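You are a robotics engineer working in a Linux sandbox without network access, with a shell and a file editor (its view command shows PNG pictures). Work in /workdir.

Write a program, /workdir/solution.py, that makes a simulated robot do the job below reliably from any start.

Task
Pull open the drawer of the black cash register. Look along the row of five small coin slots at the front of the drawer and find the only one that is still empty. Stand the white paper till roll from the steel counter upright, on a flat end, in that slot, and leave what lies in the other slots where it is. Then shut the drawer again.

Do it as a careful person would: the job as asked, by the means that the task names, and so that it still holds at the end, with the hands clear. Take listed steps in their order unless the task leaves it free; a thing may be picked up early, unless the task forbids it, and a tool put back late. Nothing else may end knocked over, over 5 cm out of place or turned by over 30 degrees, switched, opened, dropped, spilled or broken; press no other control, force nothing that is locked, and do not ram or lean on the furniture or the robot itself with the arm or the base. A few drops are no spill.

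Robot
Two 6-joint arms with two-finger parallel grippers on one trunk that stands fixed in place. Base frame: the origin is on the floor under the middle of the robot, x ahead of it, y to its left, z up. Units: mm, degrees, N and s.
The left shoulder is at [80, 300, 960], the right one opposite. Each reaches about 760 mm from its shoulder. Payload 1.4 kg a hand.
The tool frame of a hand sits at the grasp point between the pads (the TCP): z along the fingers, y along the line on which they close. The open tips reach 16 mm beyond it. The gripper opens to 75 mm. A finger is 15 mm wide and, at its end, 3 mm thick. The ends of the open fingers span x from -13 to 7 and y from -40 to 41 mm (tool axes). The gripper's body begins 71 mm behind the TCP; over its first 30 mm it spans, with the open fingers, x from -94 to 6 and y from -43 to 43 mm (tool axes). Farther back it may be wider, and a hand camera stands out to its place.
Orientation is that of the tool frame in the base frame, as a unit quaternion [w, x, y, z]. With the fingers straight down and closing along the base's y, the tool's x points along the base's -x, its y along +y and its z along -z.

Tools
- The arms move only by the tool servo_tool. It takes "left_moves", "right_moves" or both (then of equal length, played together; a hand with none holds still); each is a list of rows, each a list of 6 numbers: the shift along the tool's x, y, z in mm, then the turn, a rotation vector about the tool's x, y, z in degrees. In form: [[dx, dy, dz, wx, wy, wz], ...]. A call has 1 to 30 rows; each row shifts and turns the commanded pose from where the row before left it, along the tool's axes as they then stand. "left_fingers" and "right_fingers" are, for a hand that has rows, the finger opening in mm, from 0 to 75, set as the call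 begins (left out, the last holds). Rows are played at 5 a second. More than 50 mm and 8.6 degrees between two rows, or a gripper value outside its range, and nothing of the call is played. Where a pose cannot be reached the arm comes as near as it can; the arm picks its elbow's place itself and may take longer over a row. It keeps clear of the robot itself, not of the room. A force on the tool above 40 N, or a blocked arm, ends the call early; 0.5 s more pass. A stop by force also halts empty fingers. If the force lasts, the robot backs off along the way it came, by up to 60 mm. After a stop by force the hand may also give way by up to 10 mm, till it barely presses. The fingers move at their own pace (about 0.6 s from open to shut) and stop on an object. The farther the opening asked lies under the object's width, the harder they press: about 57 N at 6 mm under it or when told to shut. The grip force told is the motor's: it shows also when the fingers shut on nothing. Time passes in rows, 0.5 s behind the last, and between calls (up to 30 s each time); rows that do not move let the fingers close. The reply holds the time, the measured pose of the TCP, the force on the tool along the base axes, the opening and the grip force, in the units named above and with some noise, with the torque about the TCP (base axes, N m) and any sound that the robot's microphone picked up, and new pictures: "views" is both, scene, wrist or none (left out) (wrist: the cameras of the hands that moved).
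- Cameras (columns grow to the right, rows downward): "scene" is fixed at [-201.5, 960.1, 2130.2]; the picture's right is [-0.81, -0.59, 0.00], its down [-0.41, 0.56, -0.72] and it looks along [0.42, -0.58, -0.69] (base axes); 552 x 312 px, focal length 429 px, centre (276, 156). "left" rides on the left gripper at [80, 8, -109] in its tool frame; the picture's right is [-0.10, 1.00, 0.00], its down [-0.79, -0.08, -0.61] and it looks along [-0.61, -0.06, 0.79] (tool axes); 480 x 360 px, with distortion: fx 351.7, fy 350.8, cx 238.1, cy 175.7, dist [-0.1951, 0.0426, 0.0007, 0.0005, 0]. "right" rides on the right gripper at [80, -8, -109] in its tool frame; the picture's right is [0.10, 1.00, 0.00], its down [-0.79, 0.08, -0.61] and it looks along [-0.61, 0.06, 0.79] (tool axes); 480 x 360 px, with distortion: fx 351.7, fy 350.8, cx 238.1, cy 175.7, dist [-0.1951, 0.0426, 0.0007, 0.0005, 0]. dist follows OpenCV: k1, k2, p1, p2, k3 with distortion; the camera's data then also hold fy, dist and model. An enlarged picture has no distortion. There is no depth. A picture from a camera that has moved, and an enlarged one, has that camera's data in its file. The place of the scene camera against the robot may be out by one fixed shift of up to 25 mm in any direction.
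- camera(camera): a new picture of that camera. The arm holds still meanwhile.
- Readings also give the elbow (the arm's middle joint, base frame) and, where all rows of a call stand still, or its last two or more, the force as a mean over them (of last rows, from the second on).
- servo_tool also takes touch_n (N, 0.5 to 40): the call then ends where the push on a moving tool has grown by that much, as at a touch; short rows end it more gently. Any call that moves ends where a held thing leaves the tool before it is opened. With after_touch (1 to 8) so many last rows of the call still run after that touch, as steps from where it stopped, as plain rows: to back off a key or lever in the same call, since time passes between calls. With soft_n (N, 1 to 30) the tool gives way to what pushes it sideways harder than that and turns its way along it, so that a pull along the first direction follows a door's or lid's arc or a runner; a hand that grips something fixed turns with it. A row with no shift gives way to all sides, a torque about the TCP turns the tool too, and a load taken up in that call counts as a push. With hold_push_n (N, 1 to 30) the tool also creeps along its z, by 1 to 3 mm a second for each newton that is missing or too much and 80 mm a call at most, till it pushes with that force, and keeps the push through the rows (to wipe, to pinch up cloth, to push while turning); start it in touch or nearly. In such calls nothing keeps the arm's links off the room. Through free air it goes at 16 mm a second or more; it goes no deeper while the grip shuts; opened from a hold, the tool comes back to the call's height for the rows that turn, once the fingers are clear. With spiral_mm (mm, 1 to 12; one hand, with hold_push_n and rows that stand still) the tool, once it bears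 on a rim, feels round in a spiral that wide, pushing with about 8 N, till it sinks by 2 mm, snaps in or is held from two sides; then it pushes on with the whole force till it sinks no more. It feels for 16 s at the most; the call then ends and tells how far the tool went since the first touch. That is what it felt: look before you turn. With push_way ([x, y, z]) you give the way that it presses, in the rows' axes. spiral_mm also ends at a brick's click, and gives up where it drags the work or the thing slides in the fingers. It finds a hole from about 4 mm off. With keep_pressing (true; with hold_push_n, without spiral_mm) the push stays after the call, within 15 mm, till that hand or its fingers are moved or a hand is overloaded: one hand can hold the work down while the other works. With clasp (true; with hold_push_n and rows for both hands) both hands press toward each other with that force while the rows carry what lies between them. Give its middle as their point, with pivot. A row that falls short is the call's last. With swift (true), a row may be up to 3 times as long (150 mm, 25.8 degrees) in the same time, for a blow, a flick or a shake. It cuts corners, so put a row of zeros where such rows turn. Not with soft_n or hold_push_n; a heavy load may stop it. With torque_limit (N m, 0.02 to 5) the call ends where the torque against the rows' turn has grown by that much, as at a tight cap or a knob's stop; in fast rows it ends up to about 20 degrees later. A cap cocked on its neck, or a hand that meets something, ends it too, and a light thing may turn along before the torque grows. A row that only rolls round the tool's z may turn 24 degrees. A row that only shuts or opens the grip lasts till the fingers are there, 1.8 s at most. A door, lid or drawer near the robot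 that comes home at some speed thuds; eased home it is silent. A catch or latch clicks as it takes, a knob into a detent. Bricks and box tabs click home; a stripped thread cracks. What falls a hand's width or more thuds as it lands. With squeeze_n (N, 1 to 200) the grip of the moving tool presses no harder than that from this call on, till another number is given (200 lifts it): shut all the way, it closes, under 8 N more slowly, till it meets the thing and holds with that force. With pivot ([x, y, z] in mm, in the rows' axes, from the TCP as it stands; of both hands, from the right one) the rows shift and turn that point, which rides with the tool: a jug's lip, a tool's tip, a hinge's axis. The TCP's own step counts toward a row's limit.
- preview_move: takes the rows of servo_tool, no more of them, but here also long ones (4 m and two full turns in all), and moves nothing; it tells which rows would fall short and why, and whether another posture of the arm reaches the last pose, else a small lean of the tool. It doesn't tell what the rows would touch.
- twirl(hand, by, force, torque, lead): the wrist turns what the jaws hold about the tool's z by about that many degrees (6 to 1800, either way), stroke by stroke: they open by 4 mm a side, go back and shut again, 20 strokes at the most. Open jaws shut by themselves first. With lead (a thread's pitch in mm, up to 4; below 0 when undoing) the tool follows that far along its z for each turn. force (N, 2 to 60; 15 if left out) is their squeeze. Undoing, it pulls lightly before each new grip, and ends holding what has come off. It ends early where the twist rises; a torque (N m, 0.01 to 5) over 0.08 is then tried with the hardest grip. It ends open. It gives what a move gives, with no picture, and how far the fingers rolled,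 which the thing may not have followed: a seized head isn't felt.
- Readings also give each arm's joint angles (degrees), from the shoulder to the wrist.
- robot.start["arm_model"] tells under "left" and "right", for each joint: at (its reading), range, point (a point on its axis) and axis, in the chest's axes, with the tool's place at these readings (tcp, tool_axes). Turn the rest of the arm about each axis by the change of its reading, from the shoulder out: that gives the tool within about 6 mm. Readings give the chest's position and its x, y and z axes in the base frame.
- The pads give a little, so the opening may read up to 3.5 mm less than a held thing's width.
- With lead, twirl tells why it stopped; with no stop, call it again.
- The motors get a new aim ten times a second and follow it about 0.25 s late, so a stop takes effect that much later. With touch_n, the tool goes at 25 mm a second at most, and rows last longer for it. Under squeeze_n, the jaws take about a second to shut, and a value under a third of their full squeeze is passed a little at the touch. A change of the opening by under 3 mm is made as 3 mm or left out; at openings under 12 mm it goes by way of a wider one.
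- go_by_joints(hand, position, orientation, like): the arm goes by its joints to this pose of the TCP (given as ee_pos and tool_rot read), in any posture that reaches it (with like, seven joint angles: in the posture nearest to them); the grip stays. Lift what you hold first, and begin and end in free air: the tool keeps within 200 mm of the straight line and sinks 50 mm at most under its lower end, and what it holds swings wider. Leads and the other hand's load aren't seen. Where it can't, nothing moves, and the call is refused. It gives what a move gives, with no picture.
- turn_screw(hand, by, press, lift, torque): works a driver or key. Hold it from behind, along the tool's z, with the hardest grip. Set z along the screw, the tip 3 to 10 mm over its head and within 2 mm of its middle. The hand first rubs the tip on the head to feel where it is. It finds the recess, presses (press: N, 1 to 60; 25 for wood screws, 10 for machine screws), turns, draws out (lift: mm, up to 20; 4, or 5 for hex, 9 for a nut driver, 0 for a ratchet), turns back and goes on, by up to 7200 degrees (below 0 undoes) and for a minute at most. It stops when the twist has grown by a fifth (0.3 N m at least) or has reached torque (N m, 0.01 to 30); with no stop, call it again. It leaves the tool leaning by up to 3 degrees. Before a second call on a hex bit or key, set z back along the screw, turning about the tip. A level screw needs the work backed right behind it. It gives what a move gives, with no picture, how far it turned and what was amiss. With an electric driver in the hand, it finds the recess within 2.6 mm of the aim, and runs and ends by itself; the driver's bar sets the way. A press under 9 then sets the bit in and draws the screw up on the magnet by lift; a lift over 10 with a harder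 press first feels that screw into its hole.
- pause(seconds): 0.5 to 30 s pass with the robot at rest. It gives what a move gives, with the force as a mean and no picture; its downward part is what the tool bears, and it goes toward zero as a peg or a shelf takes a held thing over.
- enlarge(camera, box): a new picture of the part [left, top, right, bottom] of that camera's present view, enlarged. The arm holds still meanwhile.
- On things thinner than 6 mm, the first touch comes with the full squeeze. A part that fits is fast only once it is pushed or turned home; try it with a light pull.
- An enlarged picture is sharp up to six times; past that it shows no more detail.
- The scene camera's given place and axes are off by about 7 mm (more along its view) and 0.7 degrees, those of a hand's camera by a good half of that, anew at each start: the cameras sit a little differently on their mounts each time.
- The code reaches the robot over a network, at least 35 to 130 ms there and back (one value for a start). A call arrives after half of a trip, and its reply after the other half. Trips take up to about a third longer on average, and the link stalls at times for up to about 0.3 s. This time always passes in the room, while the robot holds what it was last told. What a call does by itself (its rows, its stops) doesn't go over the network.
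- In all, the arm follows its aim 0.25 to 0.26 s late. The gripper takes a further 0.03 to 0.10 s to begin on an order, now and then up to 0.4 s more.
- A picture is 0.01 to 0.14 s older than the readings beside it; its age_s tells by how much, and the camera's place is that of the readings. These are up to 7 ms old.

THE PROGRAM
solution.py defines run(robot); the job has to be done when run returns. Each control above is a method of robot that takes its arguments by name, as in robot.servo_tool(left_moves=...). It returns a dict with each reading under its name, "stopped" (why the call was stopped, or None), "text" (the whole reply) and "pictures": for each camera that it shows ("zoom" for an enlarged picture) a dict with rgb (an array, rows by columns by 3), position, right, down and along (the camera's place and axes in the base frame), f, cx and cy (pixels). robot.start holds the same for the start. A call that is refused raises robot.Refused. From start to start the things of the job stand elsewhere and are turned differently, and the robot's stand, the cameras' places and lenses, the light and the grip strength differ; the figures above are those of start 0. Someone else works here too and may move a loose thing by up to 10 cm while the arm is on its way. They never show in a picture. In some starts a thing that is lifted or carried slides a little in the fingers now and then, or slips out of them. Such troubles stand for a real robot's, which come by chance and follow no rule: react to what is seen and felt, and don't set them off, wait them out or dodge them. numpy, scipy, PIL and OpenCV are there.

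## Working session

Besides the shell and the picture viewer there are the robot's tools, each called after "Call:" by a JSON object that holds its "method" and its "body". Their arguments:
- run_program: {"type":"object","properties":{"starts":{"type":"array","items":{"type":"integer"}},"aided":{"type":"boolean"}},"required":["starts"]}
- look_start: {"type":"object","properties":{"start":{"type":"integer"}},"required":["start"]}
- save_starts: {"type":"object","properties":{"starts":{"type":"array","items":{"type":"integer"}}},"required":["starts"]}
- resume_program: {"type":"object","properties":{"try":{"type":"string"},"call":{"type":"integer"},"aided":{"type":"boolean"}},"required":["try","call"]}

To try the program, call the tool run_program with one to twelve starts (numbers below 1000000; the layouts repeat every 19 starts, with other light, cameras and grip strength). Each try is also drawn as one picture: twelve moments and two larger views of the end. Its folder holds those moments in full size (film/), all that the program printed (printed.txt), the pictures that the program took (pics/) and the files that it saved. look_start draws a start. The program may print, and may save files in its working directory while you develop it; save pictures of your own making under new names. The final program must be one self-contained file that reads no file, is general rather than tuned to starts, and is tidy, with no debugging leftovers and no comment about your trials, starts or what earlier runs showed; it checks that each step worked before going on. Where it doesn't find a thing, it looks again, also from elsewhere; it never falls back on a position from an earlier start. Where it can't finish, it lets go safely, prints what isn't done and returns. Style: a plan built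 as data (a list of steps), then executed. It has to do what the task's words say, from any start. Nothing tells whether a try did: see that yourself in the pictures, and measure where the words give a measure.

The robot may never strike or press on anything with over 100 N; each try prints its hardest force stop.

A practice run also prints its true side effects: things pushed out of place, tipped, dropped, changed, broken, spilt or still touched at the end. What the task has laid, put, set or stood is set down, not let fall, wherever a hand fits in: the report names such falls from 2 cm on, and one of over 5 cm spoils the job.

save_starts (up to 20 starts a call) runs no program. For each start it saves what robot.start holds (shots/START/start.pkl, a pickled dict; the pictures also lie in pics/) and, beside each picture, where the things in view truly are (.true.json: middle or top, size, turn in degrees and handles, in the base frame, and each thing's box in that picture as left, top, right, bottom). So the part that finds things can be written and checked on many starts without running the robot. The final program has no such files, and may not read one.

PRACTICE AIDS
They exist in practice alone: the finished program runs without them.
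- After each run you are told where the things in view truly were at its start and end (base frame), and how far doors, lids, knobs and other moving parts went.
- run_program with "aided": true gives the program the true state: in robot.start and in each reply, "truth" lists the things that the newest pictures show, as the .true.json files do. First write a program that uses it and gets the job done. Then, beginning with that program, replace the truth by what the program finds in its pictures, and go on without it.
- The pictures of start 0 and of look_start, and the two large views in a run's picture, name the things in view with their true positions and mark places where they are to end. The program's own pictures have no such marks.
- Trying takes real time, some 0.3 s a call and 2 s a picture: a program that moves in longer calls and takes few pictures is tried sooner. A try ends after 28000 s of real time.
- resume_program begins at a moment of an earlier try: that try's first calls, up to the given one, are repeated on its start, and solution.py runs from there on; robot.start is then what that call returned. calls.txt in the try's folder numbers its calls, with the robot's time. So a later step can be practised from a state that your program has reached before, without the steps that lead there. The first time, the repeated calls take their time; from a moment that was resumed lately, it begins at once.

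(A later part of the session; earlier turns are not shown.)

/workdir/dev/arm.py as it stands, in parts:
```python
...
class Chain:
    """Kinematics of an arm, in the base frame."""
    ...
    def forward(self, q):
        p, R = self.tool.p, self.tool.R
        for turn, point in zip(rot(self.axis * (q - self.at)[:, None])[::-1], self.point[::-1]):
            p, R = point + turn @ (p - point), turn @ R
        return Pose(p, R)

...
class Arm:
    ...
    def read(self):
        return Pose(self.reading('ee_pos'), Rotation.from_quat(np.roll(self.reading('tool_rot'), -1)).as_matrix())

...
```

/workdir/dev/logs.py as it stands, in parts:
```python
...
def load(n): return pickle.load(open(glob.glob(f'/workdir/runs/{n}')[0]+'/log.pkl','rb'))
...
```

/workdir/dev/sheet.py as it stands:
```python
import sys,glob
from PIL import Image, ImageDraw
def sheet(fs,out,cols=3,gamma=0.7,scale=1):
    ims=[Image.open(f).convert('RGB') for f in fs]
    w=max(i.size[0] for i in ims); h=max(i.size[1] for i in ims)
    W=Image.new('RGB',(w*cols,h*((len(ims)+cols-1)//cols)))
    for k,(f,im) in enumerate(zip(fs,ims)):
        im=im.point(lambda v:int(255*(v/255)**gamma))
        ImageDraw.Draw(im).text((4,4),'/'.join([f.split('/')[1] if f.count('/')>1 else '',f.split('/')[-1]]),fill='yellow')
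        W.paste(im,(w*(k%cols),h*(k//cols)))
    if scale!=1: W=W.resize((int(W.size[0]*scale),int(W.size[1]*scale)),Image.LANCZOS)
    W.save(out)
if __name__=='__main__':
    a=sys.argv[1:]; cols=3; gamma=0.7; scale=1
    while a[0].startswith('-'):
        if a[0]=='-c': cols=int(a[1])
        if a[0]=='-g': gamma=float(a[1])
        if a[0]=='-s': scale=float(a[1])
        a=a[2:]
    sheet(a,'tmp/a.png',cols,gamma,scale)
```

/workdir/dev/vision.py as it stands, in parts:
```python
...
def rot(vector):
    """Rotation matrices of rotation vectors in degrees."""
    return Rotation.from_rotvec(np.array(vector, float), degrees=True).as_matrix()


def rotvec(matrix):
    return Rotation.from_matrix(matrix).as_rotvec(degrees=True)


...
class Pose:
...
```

Call:
{"method": "run_program", "body": {"starts": [2], "aided": true}}

```text
start 2: the program crashed; ended at 85 s after 61 calls; force stops 0; side effects: till roll was dropped, not set down; till roll was let fall 9 cm into its place; picture: runs/013_start2/film.png
truly, at the start (base frame, mm): cash register cash drawer middle [875.0, -100.0, 936.0], slid to 0.0 (shut 0.0, open 300.0); till roll middle [518.0, 290.0, 925.0], turned 67.0 degrees
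truly, at the end (base frame, mm): cash register cash drawer middle [875.0, -100.0, 936.0], slid to 0.0 (shut 0.0, open 300.0); till roll middle [540.0, 145.0, 925.0], turned -20.0 degrees; cash register one key middle [850.0, -75.0, 1061.0], slid to -0.0 (shut 0.0, open 2.0); cash register five key middle [873.0, -99.0, 1068.0], slid to -0.0 (shut 0.0, open 2.0); cash register cash key middle [827.0, -219.0, 1054.0], slid to -0.0 (shut 0.0, open 2.0); cash register void key middle [896.0, -219.0, 1076.0], slid to -0.0 (shut 0.0, open 2.0)
truly, parts that move: cash register cash drawer slides from 0 (shut) to 300 (open) mm: 0 at the start, 0 to 0 on the way, 0 at the end; cash register cash key slides from 0 (shut) to 2 (open) mm: -0 at the start, -0 to -0 on the way, -0 at the end; cash register one key slides from 0 (shut) to 2 (open) mm: -0 at the start, -0 to -0 on the way, -0 at the end; cash register five key slides from 0 (shut) to 2 (open) mm: -0 at the start, -0 to -0 on the way, -0 at the end; cash register void key slides from 0 (shut) to 2 (open) mm: -0 at the start, -0 to -0 on the way, -0 at the end
Traceback (most recent call last):
  File "solution.py", line 644, in run
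    _run(_Spy(robot))
    ~~~~^^^^^^^^^^^^^
  File "solution.py", line 606, in run
    L.grip(58); must(L.nudge([0,0,25],8)); must(L.nudge(-60*L.pose.R[:,2],fingers=75))
                ~~~~^^^^^^^^^^^^^^^^^^^^^
  File "solution.py", line 523, in must
    if stopped: raise Trouble(stopped)
                ^^^^^^^^^^^^^^^^^^^^^^
<run_path>.Trouble: out of reach
```

```bash
cd /workdir; python3 dev/notes.py -c 013*
```

```text
== 013_start2
  [0] mount o=[ 7.6 -2.3  6.8] s=0.25 
1 left 5 1.9 [294.8, 299.6, 1042.4] [-0.8, -1.1, -4.2] 74.9 [0, -16, 0, 104, 71, 90, 0] None
  [1] mount o=[ 2.5 -0.6  1.1] s=0.28 
2 right 5 3.9 [389.6, -304.0, 1041.1] [2.1, 1.4, 0.6] 74.9 [-1, 4, 0, 87, 68, 90, 0] None
3 left 4 5.3 [324.6, 295.8, 1128.6] [-2.9, -1.0, -4.6] 74.9 [1, -11, 0, 81, 80, 84, -20] None
4 right 19 9.8 [474.0, -293.3, 1287.5] [-1.6, 1.0, -0.3] 74.9 [-23, 9, 0, 67, 47, 26, 101] None
5 right 1 10.6 [474.1, -293.3, 1287.4] [-1.6, 0.9, -1.5] 74.9 [-23, 9, 0, 67, 47, 26, 101] None
  [6] keypad m=0.85 p=[706.9 -92.8 898.1] 
  [6] right bias s=[0.1 4.6 4.3] r=[-1.  -0.3  0.6] reg=[706.9 -92.8 900. ] 
7 right 11 14.1 [576.3, -65.1, 1104.5] [-1.7, -1.9, 0.8] 54.1 [28, 14, 0, 102, -11, 117, 97] None
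8 right 1 14.9 [576.1, -64.9, 1104.5] [-0.8, -0.7, 1.7] 54.1 [28, 14, 0, 102, -11, 117, 97] None
  [9] keypad m=0.65 p=[719.8 -91.4 911.9] 
  [9] right bias s=[-6.2 10.2 -4.2] r=[-2.9  1.6  0.4] 
10 right 6 17.4 [664.3, -109.1, 968.2] [-4.9, -1.0, 2.3] 54.1 [18, 40, 0, 100, -38, 108, 95] None
11 right 1 18.2 [667.3, -109.9, 962.8] [-4.3, -1.8, 0.3] 54.1 [18, 41, 0, 99, -38, 108, 95] None
12 right 1 19.1 [669.0, -109.1, 965.2] [-4.6, -1.5, 0.6] 54.1 [18, 41, 0, 99, -38, 108, 95] None
13 right 1 19.9 [669.5, -110.5, 965.4] [-2.8, 0.1, 1.1] 54.1 [18, 41, 0, 99, -38, 108, 95] None
14 right 1 20.8 [669.7, -110.5, 965.7] [-2.3, 0.5, 1.7] 54.1 [18, 41, 0, 99, -38, 108, 95] None
15 right 1 21.6 [669.7, -110.5, 965.7] [-2.1, 0.4, 1.9] 54.1 [18, 41, 0, 99, -38, 108, 95] None
16 right 13 22.8 [670.9, -111.6, 957.7] [2.7, 1.1, -0.2] 54.1 [18, 42, 0, 99, -38, 108, 95] stopped in row 3 (right hand): the force on the tool changed by as much as was asked; the commanded pose now lies on the row's line, as far along as the tool got
  [16] touch st=stopped in row 3 (right hand): the force on the tool changed by as much as was asked; the commanded pose now lies on the row's line, as far along as the tool got p=[-42.2  -8.6  53.5] r=[ 0.1  0.4 -0.3] 
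17 right 1 23.6 [667.9, -111.8, 953.0] [8.5, 2.8, -2.5] 54.1 [18, 42, 0, 99, -38, 107, 94] None
18 right 4 25.5 [667.3, -112.3, 952.3] [3.5, 1.2, -0.8] 0.0 [18, 42, 0, 100, -38, 107, 94] None
  [18] grip o=0.00 p=[-45.8  -9.3  48.1] 
19 right 20 30.1 [385.2, -113.9, 956.1] [4.0, 1.0, -2.6] 0.0 [41, -2, 0, 164, -56, 129, 100] None
  [19] pulled pull=285 d=[-282.1   -1.6    3.8] {'dr': 0.0, 'roll': ([518.0, 290.0, 925.0], 0)}
20 right 4 32.0 [385.5, -113.8, 958.4] [-0.2, 0.1, 1.4] 54.1 [41, -2, 0, 164, -57, 129, 100] None
21 right 2 33.0 [355.3, -114.1, 959.3] [4.2, 0.1, -3.0] 54.1 [46, -8, 0, 168, -54, 135, 102] None
22 right 5 34.6 [384.4, -115.1, 1085.4] [-1.0, -1.7, -1.8] 54.1 [40, -28, 0, 145, -13, 128, 99] None
23 right 11 37.5 [480.4, -246.1, 1228.2] [-5.7, 4.7, -4.2] 0.0 [-16, 9, 0, 76, 48, 28, 98] None
24 right 1 38.3 [480.4, -246.1, 1228.3] [-2.8, 2.4, -3.6] 0.0 [-16, 9, 0, 76, 48, 28, 98] None
  [24] drawer m=0.90 d=0.00 o=282.10 p=[ 688.  -101.   880.3] 
  [24] right bias s=[2.3 4.4 2.9] r=[-0.9 -0.4  0.9] cont=[280 500 544 484 356] 
25 left 1 39.6 [324.9, 295.6, 1129.5] [0.7, 1.5, -0.2] 74.9 [1, -11, 0, 81, 80, 84, -20] None
  [25] roll c=[519.4 290.4 918.9] a=[ 0. -0.  1.] m=(1.00,1.00,0.64) 
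  [25] left bias s=[0.  0.  5.9] r=[-0.1 -0.   0. ] 
26 left 6 42.4 [419.4, 293.4, 1001.6] [0.8, 0.7, 2.5] 74.9 [1, -12, 0, 120, 25, 90, 0] None
27 left 1 43.2 [419.5, 292.2, 997.7] [-2.3, 0.6, 0.2] 74.9 [1, -12, 0, 121, 25, 90, 0] None
28 left 1 44.1 [419.5, 292.2, 997.7] [-3.0, 0.8, 0.5] 74.9 [1, -12, 0, 121, 25, 90, 0] None
  [28] roll c=[521.7 289.4 925.4] a=[ 0. -0.  1.] m=(1.00,1.00,0.60) 
  [28] left bias s=[0.  0.  5.2] r=[-0.2 -0.2 -0. ] 
29 left 5 46.7 [467.1, 291.6, 967.1] [-4.0, 0.3, -1.1] 74.9 [1, 0, 0, 116, 18, 90, 0] None
30 left 1 47.6 [471.8, 291.5, 969.4] [-3.3, 0.4, -1.4] 74.9 [1, 1, 0, 116, 18, 91, 0] None
31 left 1 48.4 [471.9, 290.5, 968.6] [-2.7, 0.7, -0.5] 74.9 [2, 1, 0, 116, 18, 90, 0] None
32 left 1 49.3 [472.0, 290.5, 968.7] [-4.3, -0.1, -1.4] 74.9 [2, 1, 0, 116, 18, 90, 0] None
  [32] roll c=[522.  289.6 926.6] a=[-0. -0.  1.] m=(1.00,0.75,0.55) 
  [32] left bias s=[0.  0.  3.6] r=[-0.3 -0.2  0. ] 
33 left 5 52.6 [516.6, 290.7, 945.4] [-5.0, -0.2, -1.6] 74.9 [1, 12, 0, 109, 14, 90, 0] None
34 left 1 53.5 [519.4, 289.8, 945.2] [-4.4, 0.6, -0.9] 74.9 [1, 12, 0, 108, 13, 90, 0] None
35 left 1 54.3 [519.5, 289.8, 945.2] [-4.3, 0.1, -1.1] 74.9 [1, 12, 0, 108, 13, 90, 0] None
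  [35] roll c=[523.2 290.1 924.6] a=[0. 0. 1.] m=(0.84,0.50,0.39) 
  [35] left bias s=[0.  0.  3.8] r=[-0.2 -3.  -0. ] 
  [35] pregrasp rel=[-4.8 -0.5 24. ] 
36 left 4 58.3 [520.4, 289.7, 945.9] [-4.8, 1.2, -0.5] 45.5 [1, 12, 0, 108, 14, 90, 0] None
  [36] grasp o=45.50 
37 left 4 59.7 [519.3, 290.8, 963.4] [2.7, -1.2, -2.6] 45.5 [1, 12, 0, 104, 20, 90, 0] None
38 left 1 60.6 [519.4, 290.4, 963.3] [0.8, 0.0, -3.4] 45.5 [1, 12, 0, 104, 20, 90, 0] None
  [38] held c=[11.6  0.  14.4] a=[-41.7  -0.  -39.3] m=0.44 {'dr': 0.0, 'roll': ([517.0, 290.0, 942.0], 2)}
  [38] lean t=0.00 
39 left 4 62.2 [511.5, 292.2, 1027.8] [-1.3, 0.1, -3.0] 45.5 [1, 11, 0, 89, 37, 90, 0] None
  [39] lean t=0.00 
40 left 13 65.4 [507.2, 37.3, 1038.1] [-5.4, 3.1, -5.1] 45.5 [30, 26, 0, 67, 43, 89, 1] None
41 left 1 66.3 [505.6, 33.4, 1039.1] [-3.8, 1.9, -2.3] 45.5 [30, 26, 0, 67, 43, 89, 1] None
42 right 1 67.1 [480.7, -246.4, 1228.9] [-2.2, 1.9, -2.5] 0.0 [-16, 9, 0, 75, 48, 28, 98] None
  [43] observed c=[-15.5 -23.5  25.8] d=[-14.4 -23.7 -50.8] a=[-3.9 -1.6 57.1] m=0.12 s=0.14 slot=[508.8  32.  948. ] {'dr': 0.0, 'roll': ([502.0, 33.0, 1017.0], 3)}
  [43] lean t=0.00 
44 left 2 68.6 [521.7, 59.5, 1062.8] [-9.3, 4.0, -6.4] 45.5 [26, 32, 0, 51, 56, 84, 0] None
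45 left 1 69.5 [521.2, 57.8, 1064.1] [0.3, -0.5, 0.1] 45.5 [26, 33, 0, 50, 56, 83, 0] None
46 left 1 70.3 [523.0, 58.3, 1063.3] [-6.6, 3.7, -5.2] 45.5 [26, 33, 0, 50, 57, 83, 0] None
47 right 1 71.2 [480.7, -246.5, 1229.0] [-2.3, 1.2, -2.4] 0.0 [-16, 9, 0, 75, 48, 28, 98] None
  [48] observed c=[-19.2 -22.1  41.6] d=[-19.8 -23.   -8.2] a=[-3.   2.7 57.2] m=0.09 s=0.14 slot=[508.8  32.  948. ] {'dr': 0.0, 'roll': ([517.0, 56.0, 1041.0], 7)}
  [48] lean t=1.50 
49 left 2 72.7 [542.0, 82.6, 1064.5] [-10.6, 3.1, -6.8] 45.5 [22, 42, 0, 32, 68, 82, -4] None
50 left 1 73.5 [542.6, 80.4, 1064.5] [-8.5, 3.8, -6.2] 45.5 [22, 43, 0, 31, 68, 82, -4] None
51 right 1 74.4 [480.8, -246.8, 1229.4] [-2.1, 1.1, -1.6] 0.0 [-16, 9, 0, 75, 48, 28, 98] None
  [52] observed c=[-20.5 -30.5  51.9] d=[-20.3 -31.    9.2] a=[ 0.3 16.8 54.8] m=0.12 s=0.14 slot=[508.8  32.  948. ] {'dr': 0.0, 'roll': ([536.0, 80.0, 1042.0], 9)}
  [52] lean t=6.00 
53 left 4 76.5 [556.6, 98.8, 1051.7] [5.3, -2.7, 2.4] 45.5 [22, 45, 0, 30, 69, 87, -11] None
54 left 2 77.6 [561.7, 106.2, 1053.3] [5.4, -2.0, 0.9] 45.5 [22, 47, 0, 26, 70, 89, -13] None
55 left 1 78.4 [562.0, 108.5, 1056.6] [-3.4, 1.8, -2.5] 45.5 [22, 47, 0, 25, 71, 90, -14] None
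56 left 1 79.3 [562.0, 106.1, 1051.4] [2.6, -0.9, 1.5] 45.5 [23, 46, 0, 28, 70, 91, -14] None
57 left 13 80.4 [561.8, 105.8, 1043.9] [7.9, -3.8, 2.9] 45.5 [23, 44, 0, 33, 67, 91, -14] stopped in row 2 (left hand): the force on the tool changed by as much as was asked; the commanded pose now lies on the row's line, as far along as the tool got
  [57] down st=stopped in row 2 (left hand): the force on the tool changed by as much as was asked; the commanded pose now lies on the row's line, as far along as the tool got 
58 right 1 81.2 [480.7, -246.4, 1229.6] [0.7, 0.4, -0.1] 0.0 [-16, 9, 0, 75, 48, 28, 98] None
  [59] observed c=[-13.2 -13.6  19.6] d=[-13.3 -12.7 -10.9] a=[-0.2 21.6 53.1] m=0.12 s=0.17 slot=[508.8  32.  948. ] {'dr': 0.0, 'roll': ([558.0, 112.0, 1018.0], 15)}
60 left 4 83.8 [560.5, 107.0, 1033.3] [4.9, -1.7, 1.8] 57.8 [23, 43, 0, 38, 64, 91, -15] None
61 left 4 85.2 [560.7, 106.5, 1073.1] [-2.9, 1.4, -0.3] 57.8 [23, 49, 0, 17, 75, 92, -15] None
```

```bash
cd /workdir; ls runs/013_start2/pics/*.png | tr '\n' ' '; python3 dev/sheet.py -c 4 -g 0.8 $(ls runs/013_start2/pics/*.png | sed -n '4,17p')
cat > dev/fric.py <<'E'
import sys,glob; sys.path.insert(0,'/workdir'); sys.path.insert(0,'/workdir/dev')
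exec(open('/workdir/dev/vision.py').read()+open('/workdir/dev/arm.py').read())
import pickle
np.set_printoptions(precision=2,suppress=True,linewidth=200)
def rd(r,s): return Pose(r[s+'_ee_pos'],Rotation.from_quat(np.roll(r[s+'_tool_rot'],-1)).as_matrix())
def ik(C,P,q):
    return least_squares(lambda q:np.r_[C.forward(q).p-P.p,3*rotvec(C.forward(q).R@P.R.T)],q).x
def series(d,s):
    L=pickle.load(open(d+'/log.pkl','rb')); st=L[0][2]; C=Chain(st,s); aim=rd(st,s); out=[]; n=0
    for k,a,b in L[1:]:
        if k=='note': continue
        n+=1
        if k=='servo_tool' and s+'_moves' in a:
            for r in a[s+'_moves']: aim=Pose(aim(r[:3]),aim.R@rot(r[3:]))
            qj=np.array(b[s+'_joint angles'])[C.used]; q=ik(C,rd(b,s),qj)
            if b['stopped'] or 'out of reach' in b['text']: break
            out.append((n,q,ik(C,aim,q),qj,aim.p-rd(b,s).p))
    return out
if __name__=='__main__':
  for s in('right','left'):
    o=series(glob.glob('/workdir/runs/'+sys.argv[1])[0],s)
    for a,b in zip(o,o[1:]): print(s[0],b[0],'dq',(b[1]-a[1]),'cmd-q',b[2]-b[1],'mm',b[4].round(1), 'model',np.abs(b[1]-b[3]).max().round(1))
E
python3 dev/fric.py 013*
```

```text
runs/013_start2/pics/000_left.png runs/013_start2/pics/000_right.png runs/013_start2/pics/000_scene.png runs/013_start2/pics/006_right.png runs/013_start2/pics/008_zoom.png runs/013_start2/pics/010_right.png runs/013_start2/pics/011_zoom.png runs/013_start2/pics/018_right.png runs/013_start2/pics/030_right.png runs/013_start2/pics/031_left.png runs/013_start2/pics/035_left.png runs/013_start2/pics/040_left.png runs/013_start2/pics/044_left.png runs/013_start2/pics/048_left.png runs/013_start2/pics/053_right.png runs/013_start2/pics/054_zoom.png runs/013_start2/pics/058_right.png runs/013_start2/pics/060_zoom.png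 runs/013_start2/pics/063_right.png runs/013_start2/pics/064_zoom.png runs/013_start2/pics/071_right.png runs/013_start2/pics/072_zoom.png r 4 dq [-22.41   5.03 -19.65 -21.11 -64.14 101.84] cmd-q [-0.29  0.21 -0.28 -0.66 -0.68  0.12] mm [ 0.  -1.7  2.5] model 0.1
r 5 dq [ 0.01  0.04 -0.09  0.09  0.07 -0.16] cmd-q [-0.3   0.17 -0.2  -0.75 -0.75  0.28] mm [-0.1 -1.7  2.6] model 0.1
r 7 dq [ 51.39   5.42  34.74 -58.04  91.65  -4.38] cmd-q [ 0.16  0.64  1.09 -1.63  0.49 -0.51] mm [ 0.6  0.5 -8.8] model 0.2
r 8 dq [-0.   -0.03  0.16 -0.27 -0.1  -0.08] cmd-q [ 0.16  0.67  0.92 -1.36  0.6  -0.43] mm [ 0.8  0.3 -8.8] model 0.1
r 10 dq [ -9.96  25.44  -1.95 -26.39  -9.63  -1.7 ] cmd-q [-0.27  1.07 -0.92 -0.14 -0.27 -0.4 ] mm [ 3.8 -1.1 -4. ] model 0.1
r 11 dq [-0.18  1.05 -0.71 -0.16 -0.09 -0.37] cmd-q [-0.31  0.87 -0.95 -0.09 -0.38 -0.27] mm [ 3.9 -1.1 -1.8] model 0.2
r 12 dq [ 0.01  0.15 -0.55  0.09 -0.06  0.19] cmd-q [-0.38  0.72 -0.59 -0.1  -0.44 -0.47] mm [ 2.9 -2.1 -3.1] model 0.1
r 13 dq [-0.14 -0.06 -0.08  0.26 -0.03  0.02] cmd-q [-0.32  0.68 -0.22 -0.47 -0.49 -0.62] mm [ 1.7 -1.6 -4.2] model 0.2
r 14 dq [-0.    0.08  0.03 -0.35  0.01 -0.07] cmd-q [-0.27  0.54  0.1  -0.39 -0.54 -0.68] mm [ 0.4 -1.3 -5.4] model 0.1
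r 15 dq [0. 0. 0. 0. 0. 0.] cmd-q [-0.27  0.54  0.1  -0.39 -0.54 -0.68] mm [ 0.4 -1.3 -5.4] model 0.1
l 3 dq [  0.67   5.71 -23.3    9.33  -5.29 -19.52] cmd-q [ 0.18  0.42 -0.76  0.52 -0.04 -0.2 ] mm [ 0.4 -0.8  1.4] model 0.1
l 25 dq [ 0.04  0.07 -0.25  0.07  0.    0.04] cmd-q [ 0.14  0.35 -0.51  0.44 -0.04 -0.24] mm [ 0.1 -0.6  0.5] model 0.1
l 26 dq [  0.37  -1.73  39.76 -54.89   5.41  19.33] cmd-q [ 0.31  0.64 -0.11  0.19  0.28  0.14] mm [ 0.2 -1.2 -3.5] model 0.1
l 27 dq [ 0.25  0.37  0.4  -0.4   0.18  0.18] cmd-q [ 0.29  0.68 -0.43  0.54  0.3   0.08] mm [ 0.2 -1.  -2.4] model 0.1
l 28 dq [-0.  0. -0. -0. -0. -0.] cmd-q [ 0.29  0.68 -0.43  0.54  0.3   0.08] mm [ 0.2 -1.  -2.4] model 0.1
l 29 dq [-0.09 12.36 -4.56 -6.78 -0.07 -0.05] cmd-q [ 0.28  0.66 -0.79 -0.36  0.32  0.05] mm [ 4.8 -1.2  1.7] model 0.1
l 30 dq [ 0.25  0.52 -0.71 -0.42  0.65  0.1 ] cmd-q [ 0.23  0.73 -0.84 -0.06 -0.12  0.01] mm [ 4.  -2.1  0.8] model 0.1
l 31 dq [ 0.06  0.13 -0.01 -0.02 -0.17  0.13] cmd-q [ 0.23  0.7  -0.87 -0.02 -0.12 -0.12] mm [ 4.  -2.   1.2] model 0.1
l 32 dq [-0.    0.02 -0.04  0.02 -0.   -0.  ] cmd-q [ 0.23  0.68 -0.83 -0.05 -0.12 -0.12] mm [ 3.9 -2.   1.1] model 0.1
l 33 dq [-0.2  10.87 -6.8  -3.93 -0.1  -0.04] cmd-q [ 0.13  0.6  -0.63 -0.15 -0.06 -0.21] mm [ 3.3 -1.1 -0. ] model 0.2
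l 34 dq [ 0.13  0.46 -0.36 -0.35  0.1   0.09] cmd-q [ 0.1   0.64 -0.82  0.15 -0.17 -0.41] mm [ 3.2 -1.1  0.2] model 0.1
l 35 dq [-0.    0.02 -0.03  0.   -0.   -0.  ] cmd-q [ 0.1   0.62 -0.8   0.15 -0.17 -0.41] mm [ 3.1 -1.1  0.2] model 0.1
l 36 dq [-0.    0.14 -0.34  0.2  -0.09 -0.21] cmd-q [ 0.11  0.48 -0.45 -0.05 -0.08 -0.19] mm [ 2.2 -1.  -0.5] model 0.1
l 37 dq [-0.11 -0.35 -4.47  6.2   0.11  0.11] cmd-q [ 0.21 -0.7  -1.13  0.41 -0.18 -0.3 ] mm [ 3.3 -2.1 12. ] model 0.1
l 38 dq [ 0.05  0.03 -0.01 -0.02 -0.01 -0.07] cmd-q [ 0.16 -0.73 -1.12  0.43 -0.18 -0.24] mm [ 3.2 -1.7 12.1] model 0.1
l 39 dq [ -0.3   -1.24 -14.32  17.63  -0.25   0.06] cmd-q [ 0.2  -0.46 -1.5   0.76 -0.09 -0.21] mm [ 1.5 -1.8 11.7] model 0.0
l 40 dq [ 28.93  15.22 -22.     5.54  -1.37   0.74] cmd-q [ 0.4   0.21 -0.49 -0.   -0.1  -0.21] mm [-0.5 -4.1  1.4] model 0.1
l 41 dq [ 0.48  0.18 -0.48  0.27  0.06 -0.05] cmd-q [ 0.26  0.26 -0.52 -0.16 -0.15 -0.22] mm [ 0.7 -3.4  1.6] model 0.1
l 44 dq [ -4.92   5.99 -16.14  13.01  -5.14  -1.12] cmd-q [ 0.02  0.53 -0.95  0.36 -0.57 -0.35] mm [ 0.7 -2.1  0.7] model 0.2
l 45 dq [ 0.08  0.31 -0.8   0.5  -0.38 -0.05] cmd-q [-0.    0.66 -0.97  0.19 -0.51 -0.49] mm [ 1.7 -2.  -0.1] model 0.2
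l 46 dq [-0.15  0.36 -0.38  0.02 -0.06 -0.01] cmd-q [ 0.12  0.51 -0.78  0.11 -0.57 -0.66] mm [ 0.8 -2.8  0.3] model 0.1
l 49 dq [ -3.41   8.94 -17.03  11.06  -1.31  -3.26] cmd-q [ 0.15  0.42 -0.48 -0.09 -0.44 -0.44] mm [ 0.8 -2.8 -0.7] model 0.1
l 50 dq [ 0.04  0.63 -1.07  0.36 -0.6  -0.39] cmd-q [ 0.25  0.22  0.02 -0.41 -0.06 -0.27] mm [ 0.8 -2.8 -1.3] model 0.1
l 53 dq [-0.25  2.36 -1.81  0.64  5.13 -6.77] cmd-q [ 0.12  0.95 -2.58  1.04  0.41 -0.5 ] mm [ 1.9 -0.2  4.2] model 0.1
l 54 dq [ 0.2   1.47 -3.02  1.45  3.02 -2.45] cmd-q [ 0.24  0.84 -2.71  1.17  0.27 -0.53] mm [ 0.6 -1.4  5.6] model 0.5
l 55 dq [ 0.09  0.41 -1.51  0.95  0.85 -0.84] cmd-q [ 0.56  0.08 -0.79  0.02  0.63 -0.51] mm [ 0.  -3.3  3.9] model 0.4
l 56 dq [ 0.46 -0.86  2.89 -1.77  0.65 -0.25] cmd-q [ 0.52  0.05 -1.67  0.59  0.71 -0.52] mm [-0.5 -2.5  8.2] model 0.3
```

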